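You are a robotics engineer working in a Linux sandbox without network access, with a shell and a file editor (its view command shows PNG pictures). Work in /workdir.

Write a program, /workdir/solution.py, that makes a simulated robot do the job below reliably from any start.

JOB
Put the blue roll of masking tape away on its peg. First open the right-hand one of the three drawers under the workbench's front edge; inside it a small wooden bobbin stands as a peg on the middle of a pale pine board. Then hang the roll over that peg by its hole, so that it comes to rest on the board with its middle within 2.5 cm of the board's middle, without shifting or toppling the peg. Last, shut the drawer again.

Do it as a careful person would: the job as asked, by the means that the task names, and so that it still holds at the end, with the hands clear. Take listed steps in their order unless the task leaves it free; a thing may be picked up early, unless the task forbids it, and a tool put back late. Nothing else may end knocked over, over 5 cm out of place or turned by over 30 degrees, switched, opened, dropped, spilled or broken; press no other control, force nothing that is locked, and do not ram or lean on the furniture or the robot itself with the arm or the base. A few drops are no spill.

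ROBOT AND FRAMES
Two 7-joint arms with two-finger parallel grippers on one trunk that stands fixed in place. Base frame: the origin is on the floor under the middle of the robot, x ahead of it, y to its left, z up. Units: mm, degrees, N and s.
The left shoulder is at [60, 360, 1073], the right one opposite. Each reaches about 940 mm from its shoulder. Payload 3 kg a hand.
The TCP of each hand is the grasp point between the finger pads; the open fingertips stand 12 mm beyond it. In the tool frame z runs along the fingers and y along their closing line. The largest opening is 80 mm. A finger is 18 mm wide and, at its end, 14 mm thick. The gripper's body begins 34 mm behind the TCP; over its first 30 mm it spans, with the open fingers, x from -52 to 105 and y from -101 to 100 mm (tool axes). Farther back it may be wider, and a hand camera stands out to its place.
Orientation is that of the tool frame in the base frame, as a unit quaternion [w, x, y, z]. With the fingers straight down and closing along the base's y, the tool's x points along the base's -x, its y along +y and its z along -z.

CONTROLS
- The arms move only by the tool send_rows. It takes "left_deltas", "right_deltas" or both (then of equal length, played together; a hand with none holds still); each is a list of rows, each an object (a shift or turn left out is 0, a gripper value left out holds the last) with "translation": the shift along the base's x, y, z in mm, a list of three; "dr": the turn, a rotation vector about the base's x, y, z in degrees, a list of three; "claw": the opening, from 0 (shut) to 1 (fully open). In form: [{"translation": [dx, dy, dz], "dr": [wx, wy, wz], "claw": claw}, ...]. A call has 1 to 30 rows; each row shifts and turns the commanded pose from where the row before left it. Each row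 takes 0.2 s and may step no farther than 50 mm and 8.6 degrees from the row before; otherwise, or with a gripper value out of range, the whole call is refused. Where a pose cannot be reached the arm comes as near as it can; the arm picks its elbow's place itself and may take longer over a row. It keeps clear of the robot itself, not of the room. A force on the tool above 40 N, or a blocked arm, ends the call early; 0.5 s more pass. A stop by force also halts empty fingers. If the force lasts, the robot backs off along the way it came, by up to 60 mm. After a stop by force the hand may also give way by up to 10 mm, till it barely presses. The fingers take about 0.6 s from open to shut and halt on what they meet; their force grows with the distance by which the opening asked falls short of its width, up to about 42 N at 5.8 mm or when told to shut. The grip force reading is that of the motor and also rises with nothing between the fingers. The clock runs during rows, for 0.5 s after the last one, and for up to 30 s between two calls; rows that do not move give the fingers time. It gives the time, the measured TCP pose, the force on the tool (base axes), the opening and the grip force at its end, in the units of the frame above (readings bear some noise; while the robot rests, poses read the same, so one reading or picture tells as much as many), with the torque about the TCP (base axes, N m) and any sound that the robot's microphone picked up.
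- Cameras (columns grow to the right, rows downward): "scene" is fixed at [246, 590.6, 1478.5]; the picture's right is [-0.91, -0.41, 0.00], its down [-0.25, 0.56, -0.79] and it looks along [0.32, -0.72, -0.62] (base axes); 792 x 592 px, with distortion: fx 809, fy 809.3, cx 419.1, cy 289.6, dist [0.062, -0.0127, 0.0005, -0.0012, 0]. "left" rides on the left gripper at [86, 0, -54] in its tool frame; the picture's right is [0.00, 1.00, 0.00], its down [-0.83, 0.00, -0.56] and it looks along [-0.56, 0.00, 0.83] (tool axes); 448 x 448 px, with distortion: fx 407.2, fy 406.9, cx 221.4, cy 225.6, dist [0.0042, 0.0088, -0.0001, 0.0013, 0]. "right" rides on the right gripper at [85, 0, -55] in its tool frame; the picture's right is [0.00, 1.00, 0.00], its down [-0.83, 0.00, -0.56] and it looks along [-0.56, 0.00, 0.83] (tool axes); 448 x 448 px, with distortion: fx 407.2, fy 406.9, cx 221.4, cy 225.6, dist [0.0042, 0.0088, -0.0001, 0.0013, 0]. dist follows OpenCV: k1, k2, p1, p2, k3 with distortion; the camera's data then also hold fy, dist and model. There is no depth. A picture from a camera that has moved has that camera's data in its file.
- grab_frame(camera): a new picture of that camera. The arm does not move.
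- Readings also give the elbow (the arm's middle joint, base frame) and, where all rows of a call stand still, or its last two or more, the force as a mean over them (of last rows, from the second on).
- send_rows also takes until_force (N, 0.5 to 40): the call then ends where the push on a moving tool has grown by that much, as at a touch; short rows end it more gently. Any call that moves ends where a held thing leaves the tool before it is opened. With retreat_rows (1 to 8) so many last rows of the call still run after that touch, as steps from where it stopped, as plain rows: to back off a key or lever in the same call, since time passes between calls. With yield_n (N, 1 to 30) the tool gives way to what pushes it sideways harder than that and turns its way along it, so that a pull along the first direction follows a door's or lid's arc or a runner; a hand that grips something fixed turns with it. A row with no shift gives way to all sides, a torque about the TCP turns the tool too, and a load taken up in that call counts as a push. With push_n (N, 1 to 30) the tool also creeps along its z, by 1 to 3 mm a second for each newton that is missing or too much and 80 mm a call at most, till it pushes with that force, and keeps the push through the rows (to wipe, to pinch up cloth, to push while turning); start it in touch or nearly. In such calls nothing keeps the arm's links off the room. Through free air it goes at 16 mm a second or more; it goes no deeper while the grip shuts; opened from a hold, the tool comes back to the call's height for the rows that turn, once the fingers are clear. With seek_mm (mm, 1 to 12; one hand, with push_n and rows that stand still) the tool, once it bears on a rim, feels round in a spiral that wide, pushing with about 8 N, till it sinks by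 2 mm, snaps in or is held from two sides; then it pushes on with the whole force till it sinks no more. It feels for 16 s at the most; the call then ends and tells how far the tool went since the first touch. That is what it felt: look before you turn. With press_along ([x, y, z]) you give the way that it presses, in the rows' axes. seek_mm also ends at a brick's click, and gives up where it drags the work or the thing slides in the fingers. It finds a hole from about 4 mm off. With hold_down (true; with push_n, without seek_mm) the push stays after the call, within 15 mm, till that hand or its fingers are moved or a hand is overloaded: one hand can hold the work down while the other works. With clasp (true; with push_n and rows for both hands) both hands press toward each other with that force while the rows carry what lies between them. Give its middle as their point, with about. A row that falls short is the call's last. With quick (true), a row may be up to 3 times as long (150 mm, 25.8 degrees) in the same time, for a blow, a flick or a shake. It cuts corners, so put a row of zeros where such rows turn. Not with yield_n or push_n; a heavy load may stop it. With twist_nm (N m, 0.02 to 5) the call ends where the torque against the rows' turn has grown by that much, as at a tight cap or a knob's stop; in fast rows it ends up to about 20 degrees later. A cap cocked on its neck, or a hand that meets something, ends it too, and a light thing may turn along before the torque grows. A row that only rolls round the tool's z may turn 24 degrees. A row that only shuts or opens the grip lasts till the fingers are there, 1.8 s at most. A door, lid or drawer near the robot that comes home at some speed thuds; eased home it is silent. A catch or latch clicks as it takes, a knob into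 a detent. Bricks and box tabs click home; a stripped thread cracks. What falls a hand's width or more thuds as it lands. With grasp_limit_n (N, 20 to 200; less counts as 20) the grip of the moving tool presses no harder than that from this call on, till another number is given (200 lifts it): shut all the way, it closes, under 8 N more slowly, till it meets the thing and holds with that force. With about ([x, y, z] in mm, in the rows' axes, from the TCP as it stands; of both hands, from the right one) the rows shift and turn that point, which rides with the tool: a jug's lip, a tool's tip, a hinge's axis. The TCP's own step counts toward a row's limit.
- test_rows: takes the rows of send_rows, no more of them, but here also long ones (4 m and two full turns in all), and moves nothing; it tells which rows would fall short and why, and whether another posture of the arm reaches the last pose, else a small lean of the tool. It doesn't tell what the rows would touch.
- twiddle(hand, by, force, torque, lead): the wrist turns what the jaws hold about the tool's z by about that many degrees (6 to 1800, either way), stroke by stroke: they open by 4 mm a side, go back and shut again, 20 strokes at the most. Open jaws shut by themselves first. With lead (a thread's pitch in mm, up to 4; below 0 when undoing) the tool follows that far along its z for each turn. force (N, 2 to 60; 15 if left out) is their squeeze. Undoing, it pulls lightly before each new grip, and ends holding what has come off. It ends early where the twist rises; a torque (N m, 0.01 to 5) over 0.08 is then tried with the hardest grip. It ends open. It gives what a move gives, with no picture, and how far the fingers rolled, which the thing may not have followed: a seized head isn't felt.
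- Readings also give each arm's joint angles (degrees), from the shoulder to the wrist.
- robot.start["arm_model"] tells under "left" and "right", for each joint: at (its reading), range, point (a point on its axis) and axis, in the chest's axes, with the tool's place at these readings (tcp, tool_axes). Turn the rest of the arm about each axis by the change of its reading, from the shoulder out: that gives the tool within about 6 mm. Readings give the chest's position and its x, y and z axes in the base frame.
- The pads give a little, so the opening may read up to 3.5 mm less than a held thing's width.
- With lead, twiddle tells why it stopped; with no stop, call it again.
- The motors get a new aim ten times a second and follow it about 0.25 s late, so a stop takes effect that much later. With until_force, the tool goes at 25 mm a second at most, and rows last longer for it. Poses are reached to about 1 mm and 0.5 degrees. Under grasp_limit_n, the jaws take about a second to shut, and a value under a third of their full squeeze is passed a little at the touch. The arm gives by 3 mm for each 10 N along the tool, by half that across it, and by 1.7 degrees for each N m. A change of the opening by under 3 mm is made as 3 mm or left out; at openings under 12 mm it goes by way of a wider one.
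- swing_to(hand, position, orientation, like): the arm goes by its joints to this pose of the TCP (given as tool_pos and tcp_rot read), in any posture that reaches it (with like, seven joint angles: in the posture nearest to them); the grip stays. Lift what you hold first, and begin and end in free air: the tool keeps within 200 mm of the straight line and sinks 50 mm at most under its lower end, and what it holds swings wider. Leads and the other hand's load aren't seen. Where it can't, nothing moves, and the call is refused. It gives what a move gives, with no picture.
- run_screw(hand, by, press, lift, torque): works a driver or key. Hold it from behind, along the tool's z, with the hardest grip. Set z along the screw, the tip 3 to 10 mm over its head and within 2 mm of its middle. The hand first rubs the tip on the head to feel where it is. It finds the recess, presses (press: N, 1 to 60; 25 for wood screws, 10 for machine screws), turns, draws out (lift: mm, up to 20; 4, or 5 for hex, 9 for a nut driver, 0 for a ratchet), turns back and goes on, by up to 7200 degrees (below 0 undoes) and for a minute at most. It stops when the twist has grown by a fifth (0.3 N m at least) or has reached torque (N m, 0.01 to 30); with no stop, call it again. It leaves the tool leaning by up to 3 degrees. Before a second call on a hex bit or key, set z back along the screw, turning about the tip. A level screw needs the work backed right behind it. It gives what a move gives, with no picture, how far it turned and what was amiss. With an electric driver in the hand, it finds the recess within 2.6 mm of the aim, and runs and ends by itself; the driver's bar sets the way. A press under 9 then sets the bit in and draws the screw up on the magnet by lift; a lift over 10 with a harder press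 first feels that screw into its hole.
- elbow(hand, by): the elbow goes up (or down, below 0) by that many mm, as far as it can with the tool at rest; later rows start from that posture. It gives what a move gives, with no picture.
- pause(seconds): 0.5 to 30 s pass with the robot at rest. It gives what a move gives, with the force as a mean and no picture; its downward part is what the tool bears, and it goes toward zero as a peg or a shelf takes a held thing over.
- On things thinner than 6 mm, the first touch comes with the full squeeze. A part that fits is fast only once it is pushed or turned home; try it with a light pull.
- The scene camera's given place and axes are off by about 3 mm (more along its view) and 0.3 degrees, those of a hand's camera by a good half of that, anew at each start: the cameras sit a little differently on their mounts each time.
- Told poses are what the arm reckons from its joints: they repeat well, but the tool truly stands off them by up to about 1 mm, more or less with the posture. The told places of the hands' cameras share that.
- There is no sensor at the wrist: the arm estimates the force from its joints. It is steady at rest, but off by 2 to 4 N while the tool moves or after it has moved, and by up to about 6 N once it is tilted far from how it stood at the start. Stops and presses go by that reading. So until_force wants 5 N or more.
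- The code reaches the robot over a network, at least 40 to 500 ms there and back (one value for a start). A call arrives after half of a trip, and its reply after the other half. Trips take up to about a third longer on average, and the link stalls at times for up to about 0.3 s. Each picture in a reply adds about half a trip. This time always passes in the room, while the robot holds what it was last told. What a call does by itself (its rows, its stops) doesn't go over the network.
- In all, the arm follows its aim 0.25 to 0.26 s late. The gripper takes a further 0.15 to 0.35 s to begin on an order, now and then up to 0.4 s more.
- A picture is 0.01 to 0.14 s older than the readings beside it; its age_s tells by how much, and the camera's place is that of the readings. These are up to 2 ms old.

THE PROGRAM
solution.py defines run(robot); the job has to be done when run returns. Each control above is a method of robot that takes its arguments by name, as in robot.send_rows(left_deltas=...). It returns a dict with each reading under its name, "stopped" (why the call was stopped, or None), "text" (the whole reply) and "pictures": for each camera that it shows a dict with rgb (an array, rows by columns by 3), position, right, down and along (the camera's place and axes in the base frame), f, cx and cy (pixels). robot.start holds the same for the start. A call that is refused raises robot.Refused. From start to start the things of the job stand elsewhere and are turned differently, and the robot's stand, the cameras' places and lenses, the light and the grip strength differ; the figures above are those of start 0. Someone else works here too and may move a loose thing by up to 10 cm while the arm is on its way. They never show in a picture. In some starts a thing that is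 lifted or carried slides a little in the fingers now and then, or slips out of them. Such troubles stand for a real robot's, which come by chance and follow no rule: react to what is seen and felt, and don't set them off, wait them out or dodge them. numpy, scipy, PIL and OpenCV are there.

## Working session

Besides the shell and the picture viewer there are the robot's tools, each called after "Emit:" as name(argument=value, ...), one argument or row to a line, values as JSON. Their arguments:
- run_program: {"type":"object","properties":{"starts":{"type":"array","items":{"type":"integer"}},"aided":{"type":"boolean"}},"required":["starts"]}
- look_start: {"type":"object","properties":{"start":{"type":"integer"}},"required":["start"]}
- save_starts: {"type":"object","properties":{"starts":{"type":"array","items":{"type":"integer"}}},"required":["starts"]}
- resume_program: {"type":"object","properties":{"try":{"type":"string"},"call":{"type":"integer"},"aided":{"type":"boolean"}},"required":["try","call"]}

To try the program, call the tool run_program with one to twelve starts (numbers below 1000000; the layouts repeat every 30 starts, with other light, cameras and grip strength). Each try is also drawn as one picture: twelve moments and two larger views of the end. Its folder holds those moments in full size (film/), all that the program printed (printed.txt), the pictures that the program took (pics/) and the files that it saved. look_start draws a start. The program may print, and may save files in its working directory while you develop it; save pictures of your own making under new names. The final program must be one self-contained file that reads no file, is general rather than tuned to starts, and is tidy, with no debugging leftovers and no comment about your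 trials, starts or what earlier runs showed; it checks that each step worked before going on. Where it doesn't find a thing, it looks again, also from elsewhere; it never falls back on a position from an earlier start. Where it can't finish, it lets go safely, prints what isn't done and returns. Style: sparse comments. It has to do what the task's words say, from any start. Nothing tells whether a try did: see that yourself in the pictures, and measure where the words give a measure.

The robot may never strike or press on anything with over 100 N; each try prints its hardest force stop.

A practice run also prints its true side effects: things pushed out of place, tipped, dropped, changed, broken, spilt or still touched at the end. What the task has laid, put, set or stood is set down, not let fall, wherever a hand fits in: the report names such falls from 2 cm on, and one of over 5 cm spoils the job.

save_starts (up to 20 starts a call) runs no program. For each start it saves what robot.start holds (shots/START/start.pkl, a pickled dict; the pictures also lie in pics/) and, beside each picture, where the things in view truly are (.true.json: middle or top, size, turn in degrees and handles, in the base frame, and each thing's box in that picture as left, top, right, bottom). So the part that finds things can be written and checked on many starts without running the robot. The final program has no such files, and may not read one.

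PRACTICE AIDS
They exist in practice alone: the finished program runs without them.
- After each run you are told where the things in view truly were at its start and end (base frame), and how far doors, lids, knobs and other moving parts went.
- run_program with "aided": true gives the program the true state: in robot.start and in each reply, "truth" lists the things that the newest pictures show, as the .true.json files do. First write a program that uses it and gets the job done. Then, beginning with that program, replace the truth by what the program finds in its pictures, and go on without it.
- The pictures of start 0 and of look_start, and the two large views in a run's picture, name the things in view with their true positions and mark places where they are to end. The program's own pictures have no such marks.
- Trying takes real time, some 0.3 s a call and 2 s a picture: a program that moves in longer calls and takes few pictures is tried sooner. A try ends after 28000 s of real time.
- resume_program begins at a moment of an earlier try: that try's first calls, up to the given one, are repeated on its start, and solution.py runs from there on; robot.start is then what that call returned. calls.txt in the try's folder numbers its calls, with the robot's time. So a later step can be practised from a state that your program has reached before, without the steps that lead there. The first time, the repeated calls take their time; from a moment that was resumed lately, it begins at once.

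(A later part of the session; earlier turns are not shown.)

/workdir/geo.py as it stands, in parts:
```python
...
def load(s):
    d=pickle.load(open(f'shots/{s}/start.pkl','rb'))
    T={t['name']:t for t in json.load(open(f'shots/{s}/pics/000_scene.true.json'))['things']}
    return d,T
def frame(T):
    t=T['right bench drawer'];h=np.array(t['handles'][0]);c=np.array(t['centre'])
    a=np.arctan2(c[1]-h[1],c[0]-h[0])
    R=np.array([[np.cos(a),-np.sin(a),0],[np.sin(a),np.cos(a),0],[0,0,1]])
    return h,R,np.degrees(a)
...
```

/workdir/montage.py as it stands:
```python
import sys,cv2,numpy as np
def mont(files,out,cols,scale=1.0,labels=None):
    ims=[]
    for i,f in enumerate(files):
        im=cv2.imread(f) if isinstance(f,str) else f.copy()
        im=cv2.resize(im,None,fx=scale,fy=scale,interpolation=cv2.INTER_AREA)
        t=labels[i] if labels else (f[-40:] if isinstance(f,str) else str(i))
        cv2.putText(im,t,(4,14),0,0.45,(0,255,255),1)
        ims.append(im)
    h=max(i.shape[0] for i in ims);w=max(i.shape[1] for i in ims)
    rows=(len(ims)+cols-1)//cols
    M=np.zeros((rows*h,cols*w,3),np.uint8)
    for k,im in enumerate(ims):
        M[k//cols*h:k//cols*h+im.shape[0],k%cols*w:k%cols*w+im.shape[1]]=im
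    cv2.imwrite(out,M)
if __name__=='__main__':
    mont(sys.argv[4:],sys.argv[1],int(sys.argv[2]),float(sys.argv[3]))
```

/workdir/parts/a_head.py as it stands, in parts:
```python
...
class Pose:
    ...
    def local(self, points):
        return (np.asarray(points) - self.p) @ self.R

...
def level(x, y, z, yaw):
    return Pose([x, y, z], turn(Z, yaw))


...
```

Emit:
run_program(
  starts=[0,2,3,5,7,8,10,11,13,17,23,28],
  aided=true,
)

```text
start 0: the program ran to its end; ended at 123 s after 78 calls; force stops 0; side effects: masking tape tipped; masking tape was dropped, not set down; masking tape was let fall 17 cm into its place; picture: runs/011_start0/film.png
truly, at the start (base frame, mm): right bench drawer middle [752.0, -130.0, 711.0], slid to 0.0 (shut 0.0, open 359.0); masking tape middle [723.0, -2.0, 871.0], turned -172.0 degrees; walnut peg middle [843.0, 191.0, 909.0], slid to 0.0 (shut 0.0, open 22.0); brass screw middle [895.0, 71.0, 914.0], turned to 0.0 degrees (shut 0.0, open 2160.0); screw thread middle [895.0, 71.0, 906.0], slid to 0.0 (shut 0.0, open 12.0); oak frame rail middle [840.0, 246.0, 879.0], turned -87.0 degrees; second brass screw middle [899.0, 7.0, 914.0], turned to 0.0 degrees (shut 0.0, open 2160.0); brass hinge leaf middle [901.0, 39.0, 903.0], turned -87.0 degrees; second screw thread middle [899.0, 7.0, 906.0], slid to 0.0 (shut 0.0, open 12.0); hinge board middle [897.0, 39.0, 879.0], turned -87.0 degrees; oak stile middle [893.0, 194.0, 879.0], turned -87.0 degrees
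truly, at the end (base frame, mm): right bench drawer middle [398.0, -151.0, 711.0], slid to 354.1 (shut 0.0, open 359.0); masking tape middle [506.0, -114.0, 709.0], turned -7.0 degrees; pine shelf blank middle [464.0, -257.0, 687.0], turned 3.0 degrees; beech bobbin middle [464.0, -257.0, 718.0], turned -87.0 degrees; cork block middle [373.0, 9.0, 692.0], turned -89.0 degrees; cork block middle [375.0, -111.0, 692.0], turned -93.0 degrees; cork block middle [440.0, 13.0, 692.0], turned -88.0 degrees; cork block middle [443.0, -108.0, 692.0], turned -90.0 degrees
truly, parts that move: right bench drawer slides from 0 (shut) to 359 (open) mm: 0 at the start, 0 to 354.1 on the way, 354.1 at the end; walnut peg slides from 0 (shut) to 22 (open) mm: 0 at the start, 0 to 0 on the way, 0 at the end; brass screw turns from 0 (shut) to 2160 (open) degrees: 0 at the start, 0 to 0 on the way, 0 at the end; screw thread slides from 0 (shut) to 12 (open) mm: 0 at the start, 0 to 0 on the way, 0 at the end; second brass screw turns from 0 (shut) to 2160 (open) degrees: 0 at the start, 0 to 0 on the way, 0 at the end; second screw thread slides from 0 (shut) to 12 (open) mm: 0 at the start, 0 to 0 on the way, 0 at the end
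DROP at row 3
dropped at [-61.  57. 176.]
the left arm did not get through (test drop)
Stopped: collected. Not done: hang the roll on the peg, shut the drawer.

start 2: the program ran to its end; ended at 141 s after 78 calls; force stops 0; side effects: masking tape tipped; masking tape was dropped, not set down; masking tape was let fall 15 cm into its place; picture: runs/011_start2/film.png
truly, at the start (base frame, mm): right bench drawer middle [878.0, 108.0, 707.0], slid to 0.0 (shut 0.0, open 359.0); masking tape middle [806.0, 72.0, 867.0], turned 141.0 degrees; walnut peg middle [982.0, 425.0, 905.0], slid to 0.0 (shut 0.0, open 22.0)
truly, at the end (base frame, mm): right bench drawer middle [519.0, 100.0, 707.0], slid to 358.8 (shut 0.0, open 359.0); masking tape middle [594.0, 261.0, 704.0], turned -98.0 degrees; pine shelf blank middle [552.0, -9.0, 683.0], turned 1.0 degrees; beech bobbin middle [551.0, -10.0, 714.0], turned -89.0 degrees; cork block middle [469.0, 260.0, 688.0], turned -90.0 degrees; cork block middle [473.0, 139.0, 688.0], turned -90.0 degrees; cork block middle [531.0, 264.0, 688.0], turned -88.0 degrees; cork block middle [540.0, 142.0, 688.0], turned -92.0 degrees
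truly, parts that move: right bench drawer slides from 0 (shut) to 359 (open) mm: 0 at the start, 0 to 358.8 on the way, 358.8 at the end; walnut peg slides from 0 (shut) to 22 (open) mm: 0 at the start, 0 to 0 on the way, 0 at the end; second screw thread slides from 0 (shut) to 12 (open) mm: 0 at the start, 0 to 0 on the way, 0 at the end
DROP at row 2
dropped at [-41.  43. 176.]
the left arm did not get through (test drop)
Stopped: collected. Not done: hang the roll on the peg, shut the drawer.

start 3: the program ran to its end; ended at 141 s after 94 calls; force stops 0; side effects: masking tape tipped; masking tape was dropped, not set down; masking tape was let fall 16 cm into its place; picture: runs/011_start3/film.png
truly, at the start (base frame, mm): right bench drawer middle [781.0, -170.0, 706.0], slid to 0.0 (shut 0.0, open 359.0); masking tape middle [723.0, 74.0, 866.0], turned 11.0 degrees
truly, at the end (base frame, mm): right bench drawer middle [426.0, -147.0, 706.0], slid to 355.3 (shut 0.0, open 359.0); masking tape middle [550.0, -99.0, 705.0], turned 163.0 degrees; pine shelf blank middle [489.0, -261.0, 682.0], turned -4.0 degrees; beech bobbin middle [489.0, -261.0, 712.0], turned -94.0 degrees; cork block middle [431.0, 14.0, 687.0], turned -96.0 degrees; cork block middle [423.0, -107.0, 687.0], turned -95.0 degrees; cork block middle [499.0, 10.0, 687.0], turned -95.0 degrees; cork block middle [490.0, -110.0, 687.0], turned -97.0 degrees
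truly, parts that move: right bench drawer slides from 0 (shut) to 359 (open) mm: 0 at the start, 0 to 355.3 on the way, 355.3 at the end; second screw thread slides from 0 (shut) to 12 (open) mm: 0 at the start, 0 to 0 on the way, 0 at the end; second brass screw turns from 0 (shut) to 2160 (open) degrees: 0 at the start, 0 to 0 on the way, 0 at the end; walnut peg slides from 0 (shut) to 22 (open) mm: 0 at the start, 0 to 0 on the way, 0 at the end; brass screw turns from 0 (shut) to 2160 (open) degrees: 0 at the start, 0 to 0 on the way, 0 at the end; screw thread slides from 0 (shut) to 12 (open) mm: 0 at the start, 0 to 0 on the way, 0 at the end; middle bench drawer slides from 0 (shut) to 359 (open) mm: 0 at the start, 0 to 0 on the way, 0 at the end
DROP at row 3
the roll is no longer where it was
dropped at [-47.  76. 175.]
the left arm did not get through (test drop)
Stopped: collected. Not done: hang the roll on the peg, shut the drawer.

start 5: the program ran to its end; ended at 131 s after 78 calls; force stops 0; side effects: masking tape tipped; masking tape was dropped, not set down; masking tape was let fall 12 cm into its place; picture: runs/011_start5/film.png
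truly, at the start (base frame, mm): right bench drawer middle [838.0, -45.0, 721.0], slid to 0.0 (shut 0.0, open 359.0); masking tape middle [658.0, -205.0, 881.0], turned 158.0 degrees
truly, at the end (base frame, mm): right bench drawer middle [482.0, -8.0, 721.0], slid to 357.8 (shut 0.0, open 359.0); masking tape middle [568.0, -139.0, 741.0], turned 82.0 degrees; pine shelf blank middle [457.0, -116.0, 697.0], turned -6.0 degrees; beech bobbin middle [457.0, -116.0, 728.0], turned -96.0 degrees; cork block middle [477.0, 155.0, 702.0], turned -98.0 degrees; cork block middle [464.0, 35.0, 702.0], turned -99.0 degrees; cork block middle [409.0, 162.0, 702.0], turned -98.0 degrees; cork block middle [397.0, 41.0, 702.0], turned -97.0 degrees
truly, parts that move: right bench drawer slides from 0 (shut) to 359 (open) mm: 0 at the start, 0 to 357.8 on the way, 357.8 at the end; second screw thread slides from 0 (shut) to 12 (open) mm: 0 at the start, 0 to 0 on the way, 0 at the end
DROP at row 0
dropped at [-11. -86. 177.]
the left arm did not get through (test drop)
Stopped: collected. Not done: hang the roll on the peg, shut the drawer.

start 7: the program ran to its end; ended at 169 s after 99 calls; force stops 0; side effects: masking tape tipped; masking tape was dropped, not set down; masking tape was let fall 19 cm into its place; picture: runs/011_start7/film.png
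truly, at the start (base frame, mm): right bench drawer middle [737.0, -134.0, 713.0], slid to 0.0 (shut 0.0, open 359.0); masking tape middle [626.0, -257.0, 873.0], turned -150.0 degrees; pencilled beech rail middle [663.0, -461.0, 873.0], turned -48.0 degrees; cherry panel middle [801.0, -315.0, 870.0], turned -133.0 degrees
truly, at the end (base frame, mm): right bench drawer middle [489.0, 123.0, 713.0], slid to 356.5 (shut 0.0, open 359.0); masking tape middle [670.0, 142.0, 689.0], turned -81.0 degrees; pine shelf blank middle [429.0, 22.0, 689.0], turned -47.0 degrees; beech bobbin middle [430.0, 23.0, 720.0], turned -137.0 degrees; cork block middle [574.0, 267.0, 694.0], turned -138.0 degrees; cork block middle [622.0, 218.0, 694.0], turned -138.0 degrees; cork block middle [487.0, 183.0, 694.0], turned -137.0 degrees; cork block middle [535.0, 135.0, 694.0], turned -139.0 degrees; pencilled beech rail middle [663.0, -461.0, 873.0], turned -48.0 degrees
truly, parts that move: right bench drawer slides from 0 (shut) to 359 (open) mm: 0 at the start, 0 to 356.5 on the way, 356.5 at the end; second screw thread slides from 0 (shut) to 12 (open) mm: 0 at the start, 0 to 0 on the way, 0 at the end; second brass screw turns from 0 (shut) to 2160 (open) degrees: 0 at the start, 0 to 0 on the way, 0 at the end; brass screw turns from 0 (shut) to 2160 (open) degrees: 0 at the start, 0 to 0 on the way, 0 at the end; screw thread slides from 0 (shut) to 12 (open) mm: 0 at the start, 0 to 0 on the way, 0 at the end
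DROP at row 3
Looking at the drawer again: the right arm did not get through (fell short).
the roll is no longer where it was
dropped at [-69.  29. 175.]
the right arm did not get through (test drop)
Stopped: collected. Not done: hang the roll on the peg, shut the drawer.

start 8: the program ran to its end; ended at 138 s after 78 calls; force stops 0; side effects: masking tape tipped; masking tape was dropped, not set down; masking tape was let fall 17 cm into its place; picture: runs/011_start8/film.png
truly, at the start (base frame, mm): right bench drawer middle [815.0, 102.0, 714.0], slid to 0.0 (shut 0.0, open 359.0); masking tape middle [833.0, -17.0, 874.0], turned 1.0 degrees; walnut peg middle [895.0, 426.0, 912.0], slid to 0.0 (shut 0.0, open 22.0); screw thread middle [951.0, 308.0, 909.0], slid to 0.0 (shut 0.0, open 12.0); second screw thread middle [958.0, 245.0, 909.0], slid to 0.0 (shut 0.0, open 12.0); brass hinge leaf middle [958.0, 277.0, 905.0], turned -85.0 degrees; hinge board middle [955.0, 276.0, 881.0], turned -85.0 degrees
truly, at the end (base frame, mm): right bench drawer middle [459.0, 68.0, 714.0], slid to 358.0 (shut 0.0, open 359.0); masking tape middle [578.0, 109.0, 710.0], turned -114.0 degrees; pine shelf blank middle [545.0, -34.0, 690.0], turned 5.0 degrees; beech bobbin middle [545.0, -34.0, 720.0], turned -85.0 degrees; cork block middle [443.0, 228.0, 695.0], turned -87.0 degrees; cork block middle [445.0, 109.0, 695.0], turned -89.0 degrees; cork block middle [508.0, 118.0, 695.0], turned -89.0 degrees; cork block middle [511.0, 235.0, 695.0], turned -86.0 degrees
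truly, parts that move: right bench drawer slides from 0 (shut) to 359 (open) mm: 0 at the start, 0 to 358 on the way, 358 at the end; walnut peg slides from 0 (shut) to 22 (open) mm: 0 at the start, 0 to 0 on the way, 0 at the end; screw thread slides from 0 (shut) to 12 (open) mm: 0 at the start, 0 to 0 on the way, 0 at the end; second screw thread slides from 0 (shut) to 12 (open) mm: 0 at the start, 0 to 0 on the way, 0 at the end; second brass screw turns from 0 (shut) to 2160 (open) degrees: 0 at the start, 0 to 0 on the way, 0 at the end
DROP at row 3
dropped at [-54.  48. 175.]
the right arm did not get through (test drop)
Stopped: collected. Not done: hang the roll on the peg, shut the drawer.

start 10: the program ran to its end; ended at 139 s after 79 calls; force stops 0; side effects: masking tape tipped; masking tape was dropped, not set down; masking tape was let fall 6 cm into its place; picture: runs/011_start10/film.png
truly, at the start (base frame, mm): right bench drawer middle [825.0, 35.0, 712.0], slid to 0.0 (shut 0.0, open 359.0); masking tape middle [753.0, 116.0, 872.0], turned -16.0 degrees; walnut peg middle [944.0, 346.0, 911.0], slid to 0.0 (shut 0.0, open 22.0); brass screw middle [985.0, 222.0, 915.0], turned to 0.0 degrees (shut 0.0, open 2160.0)
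truly, at the end (base frame, mm): right bench drawer middle [466.0, 45.0, 712.0], slid to 358.8 (shut 0.0, open 359.0); masking tape middle [496.0, 117.0, 723.0], turned -161.0 degrees; pine shelf blank middle [569.0, -68.0, 688.0], turned -2.0 degrees; beech bobbin middle [569.0, -68.0, 719.0], turned -92.0 degrees; cork block middle [500.0, 205.0, 693.0], turned -94.0 degrees; cork block middle [495.0, 84.0, 693.0], turned -93.0 degrees; cork block middle [569.0, 203.0, 693.0], turned -93.0 degrees; cork block middle [565.0, 83.0, 693.0], turned -95.0 degrees
truly, parts that move: right bench drawer slides from 0 (shut) to 359 (open) mm: 0 at the start, 0 to 358.8 on the way, 358.8 at the end; walnut peg slides from 0 (shut) to 22 (open) mm: 0 at the start, 0 to 0 on the way, 0 at the end; brass screw turns from 0 (shut) to 2160 (open) degrees: 0 at the start, 0 to 0 on the way, 0 at the end; second screw thread slides from 0 (shut) to 12 (open) mm: 0 at the start, 0 to 0 on the way, 0 at the end; second brass screw turns from 0 (shut) to 2160 (open) degrees: 0 at the start, 0 to 0 on the way, 0 at the end; screw thread slides from 0 (shut) to 12 (open) mm: 0 at the start, 0 to 0 on the way, 0 at the end; middle bench drawer slides from 0 (shut) to 359 (open) mm: 0 at the start, 0 to 0 on the way, 0 at the end
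DROP at row 1
dropped at [-25.  73. 176.]
the left arm did not get through (test drop)
Stopped: collected. Not done: hang the roll on the peg, shut the drawer.

start 11: the program ran to its end; ended at 151 s after 78 calls; force stops 0; side effects: masking tape tipped; masking tape was dropped, not set down; masking tape was let fall 17 cm into its place; picture: runs/011_start11/film.png
truly, at the start (base frame, mm): right bench drawer middle [871.0, 22.0, 716.0], slid to 0.0 (shut 0.0, open 359.0); masking tape middle [755.0, 74.0, 876.0], turned 63.0 degrees
truly, at the end (base frame, mm): right bench drawer middle [514.0, 22.0, 716.0], slid to 356.9 (shut 0.0, open 359.0); masking tape middle [470.0, 59.0, 710.0], turned 80.0 degrees; pine shelf blank middle [625.0, -88.0, 692.0], turned 0.0 degrees; beech bobbin middle [625.0, -88.0, 722.0], turned -90.0 degrees; cork block middle [549.0, 183.0, 697.0], turned -92.0 degrees; cork block middle [549.0, 62.0, 697.0], turned -91.0 degrees; cork block middle [617.0, 183.0, 697.0], turned -92.0 degrees; cork block middle [617.0, 63.0, 697.0], turned -93.0 degrees
truly, parts that move: right bench drawer slides from 0 (shut) to 359 (open) mm: 0 at the start, 0 to 356.9 on the way, 356.9 at the end; second screw thread slides from 0 (shut) to 12 (open) mm: 0 at the start, 0 to 0 on the way, 0 at the end; second brass screw turns from 0 (shut) to 2160 (open) degrees: 0 at the start, 0 to 0 on the way, 0 at the end; brass screw turns from 0 (shut) to 2160 (open) degrees: 0 at the start, 0 to 0 on the way, 0 at the end; walnut peg slides from 0 (shut) to 22 (open) mm: 0 at the start, 0 to 0 on the way, 0 at the end; screw thread slides from 0 (shut) to 12 (open) mm: 0 at the start, 0 to 0 on the way, 0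 at the end
DROP at row 4
dropped at [-79.  54. 176.]
the left arm did not get through (test drop)
Stopped: collected. Not done: hang the roll on the peg, shut the drawer.

start 13: the program ran to its end; ended at 135 s after 81 calls; force stops 0; side effects: masking tape was dropped, not set down; masking tape was let fall 17 cm into its place; picture: runs/011_start13/film.png
truly, at the start (base frame, mm): right bench drawer middle [837.0, 132.0, 717.0], slid to 0.0 (shut 0.0, open 359.0); masking tape middle [779.0, 205.0, 877.0], turned -86.0 degrees; pencilled beech rail middle [1038.0, -137.0, 877.0], turned 1.0 degrees
truly, at the end (base frame, mm): right bench drawer middle [479.0, 111.0, 717.0], slid to 358.8 (shut 0.0, open 359.0); masking tape middle [527.0, 115.0, 728.0], turned -103.0 degrees; pine shelf blank middle [561.0, 5.0, 693.0], turned 3.0 degrees; beech bobbin middle [561.0, 5.0, 723.0], turned -87.0 degrees; cork block middle [469.0, 271.0, 698.0], turned -89.0 degrees; cork block middle [476.0, 151.0, 698.0], turned -88.0 degrees; cork block middle [537.0, 275.0, 698.0], turned -88.0 degrees; cork block middle [544.0, 156.0, 698.0], turned -90.0 degrees
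truly, parts that move: right bench drawer slides from 0 (shut) to 359 (open) mm: 0 at the start, 0 to 358.8 on the way, 358.8 at the end; second screw thread slides from 0 (shut) to 12 (open) mm: 0 at the start, 0 to 0 on the way, 0 at the end; second brass screw turns from 0 (shut) to 2160 (open) degrees: 0 at the start, 0 to 0 on the way, 0 at the end; brass screw turns from 0 (shut) to 2160 (open) degrees: 0 at the start, 0 to 0 on the way, 0 at the end; screw thread slides from 0 (shut) to 12 (open) mm: 0 at the start, 0 to 0 on the way, 0 at the end; middle bench drawer slides from 0 (shut) to 359 (open) mm: 0 at the start, 0 to 0 on the way, 0 at the end
DROP at row 4
dropped at [-73.  58. 175.]
the left arm did not get through (test drop)
Stopped: collected. Not done: hang the roll on the peg, shut the drawer.

start 17: the program ran to its end; ended at 138 s after 80 calls; force stops 0; side effects: masking tape was dropped, not set down; masking tape was let fall 15 cm into its place; picture: runs/011_start17/film.png
truly, at the start (base frame, mm): right bench drawer middle [926.0, -12.0, 708.0], slid to 0.0 (shut 0.0, open 359.0); masking tape middle [897.0, 135.0, 868.0], turned -70.0 degrees
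truly, at the end (base frame, mm): right bench drawer middle [568.0, -26.0, 708.0], slid to 358.7 (shut 0.0, open 359.0); masking tape middle [683.0, 60.0, 684.0], turned -103.0 degrees; pine shelf blank middle [588.0, -135.0, 684.0], turned 2.0 degrees; beech bobbin middle [588.0, -135.0, 715.0], turned -88.0 degrees; cork block middle [570.0, 136.0, 689.0], turned -89.0 degrees; cork block middle [502.0, 133.0, 689.0], turned -90.0 degrees; cork block middle [575.0, 16.0, 689.0], turned -91.0 degrees; cork block middle [507.0, 12.0, 689.0], turned -89.0 degrees
truly, parts that move: right bench drawer slides from 0 (shut) to 359 (open) mm: 0 at the start, 0 to 358.7 on the way, 358.7 at the end; second screw thread slides from 0 (shut) to 12 (open) mm: 0 at the start, 0 to 0 on the way, 0 at the end; second brass screw turns from 0 (shut) to 2160 (open) degrees: 0 at the start, 0 to 0 on the way, 0 at the end; walnut peg slides from 0 (shut) to 22 (open) mm: 0 at the start, 0 to 0 on the way, 0 at the end; middle bench drawer slides from 0 (shut) to 359 (open) mm: 0 at the start, 0 to 0 on the way, 0 at the end; brass screw turns from 0 (shut) to 2160 (open) degrees: 0 at the start, 0 to 0 on the way, 0 at the end; screw thread slides from 0 (shut) to 12 (open) mm: 0 at the start, 0 to 0 on the way, 0 at the end
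DROP at row 0
dropped at [-19. 104. 177.]
the left arm did not get through (test drop)
Stopped: collected. Not done: hang the roll on the peg, shut the drawer.

start 23: the program ran to its end; ended at 155 s after 83 calls; force stops 0; side effects: masking tape tipped; masking tape was dropped, not set down; masking tape was let fall 17 cm into its place; picture: runs/011_start23/film.png
truly, at the start (base frame, mm): right bench drawer middle [844.0, 340.0, 714.0], slid to 0.0 (shut 0.0, open 359.0); masking tape middle [759.0, 311.0, 875.0], turned -133.0 degrees; walnut peg middle [697.0, 639.0, 913.0], slid to 0.0 (shut 0.0, open 22.0); oak frame rail middle [657.0, 677.0, 882.0], turned -44.0 degrees; second brass screw middle [862.0, 540.0, 917.0], turned to 0.0 degrees (shut 0.0, open 2160.0); second screw thread middle [862.0, 540.0, 910.0], slid to 0.0 (shut 0.0, open 12.0); brass hinge leaf middle [841.0, 565.0, 906.0], turned -44.0 degrees; hinge board middle [839.0, 562.0, 882.0], turned -44.0 degrees; oak stile middle [732.0, 674.0, 882.0], turned -44.0 degrees
truly, at the end (base frame, mm): right bench drawer middle [593.0, 84.0, 714.0], slid to 358.1 (shut 0.0, open 359.0); masking tape middle [558.0, 72.0, 708.0], turned 29.0 degrees; pine shelf blank middle [760.0, 95.0, 691.0], turned 46.0 degrees; beech bobbin middle [760.0, 95.0, 721.0], turned -44.0 degrees; cork block middle [512.0, 231.0, 696.0], turned -46.0 degrees; cork block middle [598.0, 147.0, 696.0], turned -46.0 degrees; cork block middle [560.0, 280.0, 696.0], turned -46.0 degrees; cork block middle [646.0, 196.0, 696.0], turned -48.0 degrees; crate slat middle [546.0, 850.0, 903.0], turned -44.0 degrees
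truly, parts that move: right bench drawer slides from 0 (shut) to 359 (open) mm: 0 at the start, 0 to 358.1 on the way, 358.1 at the end; walnut peg slides from 0 (shut) to 22 (open) mm: 0 at the start, 0 to 0 on the way, 0 at the end; second brass screw turns from 0 (shut) to 2160 (open) degrees: 0 at the start, 0 to 0 on the way, 0 at the end; second screw thread slides from 0 (shut) to 12 (open) mm: 0 at the start, 0 to 0 on the way, 0 at the end; second wire nail slides from 0 (shut) to 22 (open) mm: 0 at the start, 0 to 0 on the way, 0 at the end; wire nail slides from 0 (shut) to 22 (open) mm: 0 at the start, 0 to 0 on the way, 0 at the end; brass screw turns from 0 (shut) to 2160 (open) degrees: 0 at the start, 0 to 0 on the way, 0 at the end; screw thread slides from 0 (shut) to 12 (open) mm: 0 at the start, 0 to 0 on the way, 0 at the end
DROP at row 2
dropped at [-59.  55. 180.]
the left arm did not get through (test drop)
Stopped: collected. Not done: hang the roll on the peg, shut the drawer.

start 28: the program ran to its end; ended at 147 s after 77 calls; force stops 0; side effects: masking tape tipped; masking tape was dropped, not set down; masking tape was let fall 18 cm into its place; picture: runs/011_start28/film.png
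truly, at the start (base frame, mm): right bench drawer middle [862.0, 45.0, 710.0], slid to 0.0 (shut 0.0, open 359.0); masking tape middle [780.0, 67.0, 870.0], turned -169.0 degrees
truly, at the end (base frame, mm): right bench drawer middle [504.0, 47.0, 710.0], slid to 357.6 (shut 0.0, open 359.0); masking tape middle [551.0, 62.0, 709.0], turned -11.0 degrees; pine shelf blank middle [506.0, -63.0, 686.0], turned 0.0 degrees; beech bobbin middle [506.0, -63.0, 716.0], turned -90.0 degrees; cork block middle [499.0, 208.0, 691.0], turned -92.0 degrees; cork block middle [431.0, 208.0, 691.0], turned -92.0 degrees; cork block middle [495.0, 89.0, 691.0], turned -94.0 degrees; cork block middle [431.0, 87.0, 691.0], turned -92.0 degrees
truly, parts that move: right bench drawer slides from 0 (shut) to 359 (open) mm: 0 at the start, 0 to 357.6 on the way, 357.6 at the end; second screw thread slides from 0 (shut) to 12 (open) mm: 0 at the start, 0 to 0 on the way, 0 at the end; second brass screw turns from 0 (shut) to 2160 (open) degrees: 0 at the start, 0 to 0 on the way, 0 at the end; brass screw turns from 0 (shut) to 2160 (open) degrees: 0 at the start, 0 to 0 on the way, 0 at the end; walnut peg slides from 0 (shut) to 22 (open) mm: 0 at the start, 0 to 0 on the way, 0 at the end; screw thread slides from 0 (shut) to 12 (open) mm: 0 at the start, 0 to 0 on the way, 0 at the end
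DROP at row 4
dropped at [-81.  60. 175.]
the left arm did not get through (test drop)
Stopped: collected. Not done: hang the roll on the peg, shut the drawer.
```

```bash
cd /workdir && cat vt.py | head -40; cat > t6.py <<'E'
import pickle,glob,re,numpy as np
from PIL import Image, ImageDraw
exec(open('parts/a_head.py').read()+open('parts/b_see.py').read())
np.set_printoptions(precision=1,suppress=True,linewidth=200)
import geo
def bench_of(d,log):
    s=int(d.split('start')[1]); _,T=geo.load(s%30); h,R,a=geo.frame(T)
    return level(*h,a)
if __name__=='__main__':
  rows=[]
  for d in sorted(glob.glob('runs/011*')):
    log=pickle.load(open(d+'/log.pkl','rb')); b=bench_of(d,log)
    t=log[-1][3]['masking tape']
    print(d,b.local(t['centre']),t['tilt'],'peg',b.local(log[-1][3]['beech bobbin']['centre']))
    rows.append([Image.fromarray(np.array(e[2]['rgb'],np.uint8)).resize((260,260)) for e in log[-3:]])
    ImageDraw.Draw(rows[-1][0]).text((3,3),d)
  W=Image.new('RGB',(1560,1560))
  for i,r in enumerate(rows):
    for j,im in enumerate(r): W.paste(im,(780*(i%2)+260*j,260*(i//2)))
  W.save('v/a.png')
E
python t6.py; head -32 runs/011_start7/moves.txt | cut -c1-200
```

```text
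import pickle,glob,geo,time,sys
exec(open('parts/a_head.py').read()+open('parts/b_see.py').read())
def toolpose(r,c): return Pose(r[c+'_tool_pos'],Rotation.from_quat(np.roll(r[c+'_tcp_rot'],-1)).as_matrix())
def mk(e):
    tag,c,p,T,r=e[:5]
    return View(p) if c=='scene' else View(p,toolpose(r,c),r[c+'_grip_width'])
def logs(pat):
    for f in sorted(glob.glob(f'runs/{pat}/log.pkl')):
        yield f.split('/')[1],pickle.load(open(f,'rb'))
def truebench(L):
    h,R,a=geo.frame(L[0][3]);return level(*h,a)
def err(B,p): return np.r_[B.local(p.p),p.yaw-B.yaw]
from montage import mont
def overlay(e,v,items,k=2,g=0.7):
    im=cv2.resize(e[2]['rgb'][:,:,::-1],None,fx=k,fy=k,interpolation=cv2.INTER_CUBIC)
    im=(255*(im/255.)**g).astype(np.uint8)
    for E,P,S in items:
        px,_,w=v.trace(E,P,S)
        for u in px[w>0]: cv2.circle(im,tuple(((u*k+(k-1)/2)*16).astype(int)),12,(0,255,0),-1,cv2.LINE_AA,4)
    return im
runs/011_start0 [-30.2  30.9 -12. ] 156 peg [ -80.8 -109.3   -3. ]
runs/011_start10 [-117.1   72.7    1. ] 180 peg [ -38.9 -110.1   -3. ]
runs/011_start11 [-188.   37.  -15.] 160 peg [ -33. -110.   -3.]
runs/011_start13 [-96.1   1.8   1. ] 0 peg [ -68.8 -110.    -4. ]
runs/011_start17 [-27.   81.1 -34. ] 0 peg [-129.2 -110.2   -3. ]
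runs/011_start2 [-66.3 159.6 -13. ] 156 peg [-115.6 -110.3   -3. ]
runs/011_start23 [-178.    17.9  -16. ] 160 peg [ -20.6 -110.8   -3. ]
runs/011_start28 [-97.1  15.5 -11. ] 154 peg [-141.5 -109.7   -4. ]
runs/011_start3 [-20.7  55.8 -10. ] 154 peg [ -71.  -109.9   -3. ]
runs/011_start5 [ -44.8 -121.2   10. ] 90 peg [-157.6 -109.8   -3. ]
runs/011_start7 [-30.7 143.8 -34. ] 180 peg [-112.  -111.5   -3. ]
runs/011_start8 [-22.4  29.2 -13. ] 158 peg [ -68.6 -110.    -3. ]
1.8 left locate_bench<open_drawer [ 399.6  210.1 1179.8] F [ 0.  -0.7 -1.1] w 79.9 q [ 16. -35.   6. 136.   4.  79.   5.] 
3.7 right locate_bench<open_drawer [ 399.7 -209.7 1179.9] F [ 2.1 -1.3 -0.1] w 79.9 q [ 15. -35.   7. 136.   4.  79.   5.] 
   picture 0 locate_bench left tape [626.0, -257.0, 873.0] 0 drawer 0.0 peg None
   picture 1 locate_bench right tape [626.0, -257.0, 873.0] 0 drawer 0.0 peg None
   find_bench [588.7  25.  719.6] yaw -46.1 tilt 0.0 (2.2 s)
8.6 right park<begin [ 399.5 -500.2 1130.3] F [2.4 1.5 1. ] w 79.9 q [-22. -34.  -0. 143.   0.  72. -22.] 
11.4 left begin<locate_bench [ 537.   175.9 1046.6] F [-2.3 -0.5 -0.2] w 79.9 q [ 16. -10.   1. 139.  33.  41. -78.] 
12.9 left locate_bench<open_drawer [536.7 177.  909.3] F [ 0.  -1.5  0.5] w 79.9 q [ 18.   6.   2. 141.  53.  25. -98.] 
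   picture 2 locate_bench left tape [626.0, -257.0, 873.0] 0 drawer 0.0 peg None
15.1 left withdraw<locate_bench [ 536.9  177.4 1047.1] F [-1.6  1.1 -0.9] w 79.9 q [ 16. -10.   1. 139.  34.  41. -78.] 
17.5 left park<begin [ 399.6  500.1 1130. ] F [-0.4 -0.2 -0.8] w 79.9 q [-22. -34.  -0. 143.   0.  72. -22.] 
21.0 right begin<slide_by_handle [ 544.9   79.2 1050.3] F [ 0.  -0.5  2.7] w 79.9 q [ 39.  28.  22.  92. -63.  89.  34.] 
23.1 right jaws<slide_by_handle [ 544.4   79.9 1049. ] F [-0.1 -0.6  3.2] w 40.0 q [ 39.  29.  22.  91. -63.  89.  34.] 
24.6 right slide_by_handle<slide_to [544.6  79.8 929.6] F [ 1.9 -0.7  4.9] w 40.0 q [ 39.  38.  21.  94. -67.  84.  43.] 
31.3 right slide_by_handle<slide_to [544.1  79.5 782.6] F [-0.2 -0.9  5.5] w 40.0 q [ 41.  54.  18.  88. -73.  79.  52.] 
37.4 right slide_by_handle<slide_to [593.5  29.5 724.2] F [-0.9 -1.5  2.7] w 40.0 q [ 51.  73.   4.  73. -82.  93.  56.] 
38.7 right jaws<slide_by_handle [593.4  29.5 724.2] F [-1.3 -1.5  2.6] w 18.1 q [ 51.  73.   4.  73. -82.  93.  56.] 
40.0 right jaws<slide_by_handle [593.4  29.5 724.2] F [-1.2 -1.5  2.7] w 13.0 q [ 51.  73.   4.  73. -82.  93.  56.] 
41.1 right jaws<slide_by_handle [593.   29.6 723.3] F [-0.2 -1.   3.3] w 9.7 q [ 51.  73.   4.  72. -82.  93.  56.] 
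43.0 right drag<slide_by_handle [561.2  62.7 725.7] F [ 13.5 -12.1   3. ] w 10.0 q [ 44.  63.  13.  81. -75.  80.  54.] 
45.3 right drag<slide_by_handle [511.8 113.9 726.7] F [ 10.5 -13.3   6.3] w 10.0 q [ 46.  64.  18.  79. -72.  81.  55.] 
47.2 right drag<slide_by_handle [469.7 157.2 726.9] F [ 11.3 -14.4   8. ] w 10.0 q [ 51.  67.  20.  72. -70.  86.  54.] 
48.1 right ease<slide_by_handle [469.7 157.2 726.9] F [10.2 -5.5  3.5] w 10.0 q [ 51.  67.  20.  73. -70.  85.  54.] 
49.8 right jaws<slide_by_handle [469.7 157.1 727. ] F [-0.3 -1.2  2.8] w 40.0 q [ 51.  67.  20.  73. -69.  85.  54.] 
50.9 right slide_by_handle<slide_to [446.7 179.1 738.5] F [-0.8 -1.4  2.3] w 40.0 q [ 54.  67.  20.  70. -68.  88.  54.] 
53.4 right slide_by_handle<slide_to [ 452.1  174.8 1050.4] F [ 0.9 -1.2  1.9] w 40.0 q [ 51.  37.  25.  78. -61. 102.  37.] 
55.9 right begin<slide_by_wall [ 501.9  122.5 1049.9] F [ 0.1 -0.9  1.2] w 40.0 q [48. 20.  0. 95. -0. 65.  4.] 
57.2 right jaws<slide_by_wall [ 501.8  122.6 1049.9] F [ 0.  -0.9  1.1] w 59.9 q [48. 20.  0. 95. -0. 65.  4.] 
59.3 right slide_by_wall<slide_to [502.8 123.9 816.6] F [-1.2 -1.2  0.6] w 59.9 q [ 46.  38.   1. 102.  -1.  39.   4.] 
61.8 right slide_by_wall<slide_to [502.2 123.5 775.9] F [ 1.5 -0.7  2.1] w 59.9 q [ 46.  43.   1. 101.  -1.  36.   4.] 
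64.0 right jaws<slide_by_wall [503.8 121.6 776.2] F [ 4.  -1.7  2.3] w 21.9 q [ 46.  43.   1. 101.  -1.  36.   4.] 
65.8 right drag<slide_by_wall [468.7 158.  776.3] F [ 14.  -12.9   2.1] w 21.9 q [ 50.  44.   2. 100.  -2.  36.   9.] 
```

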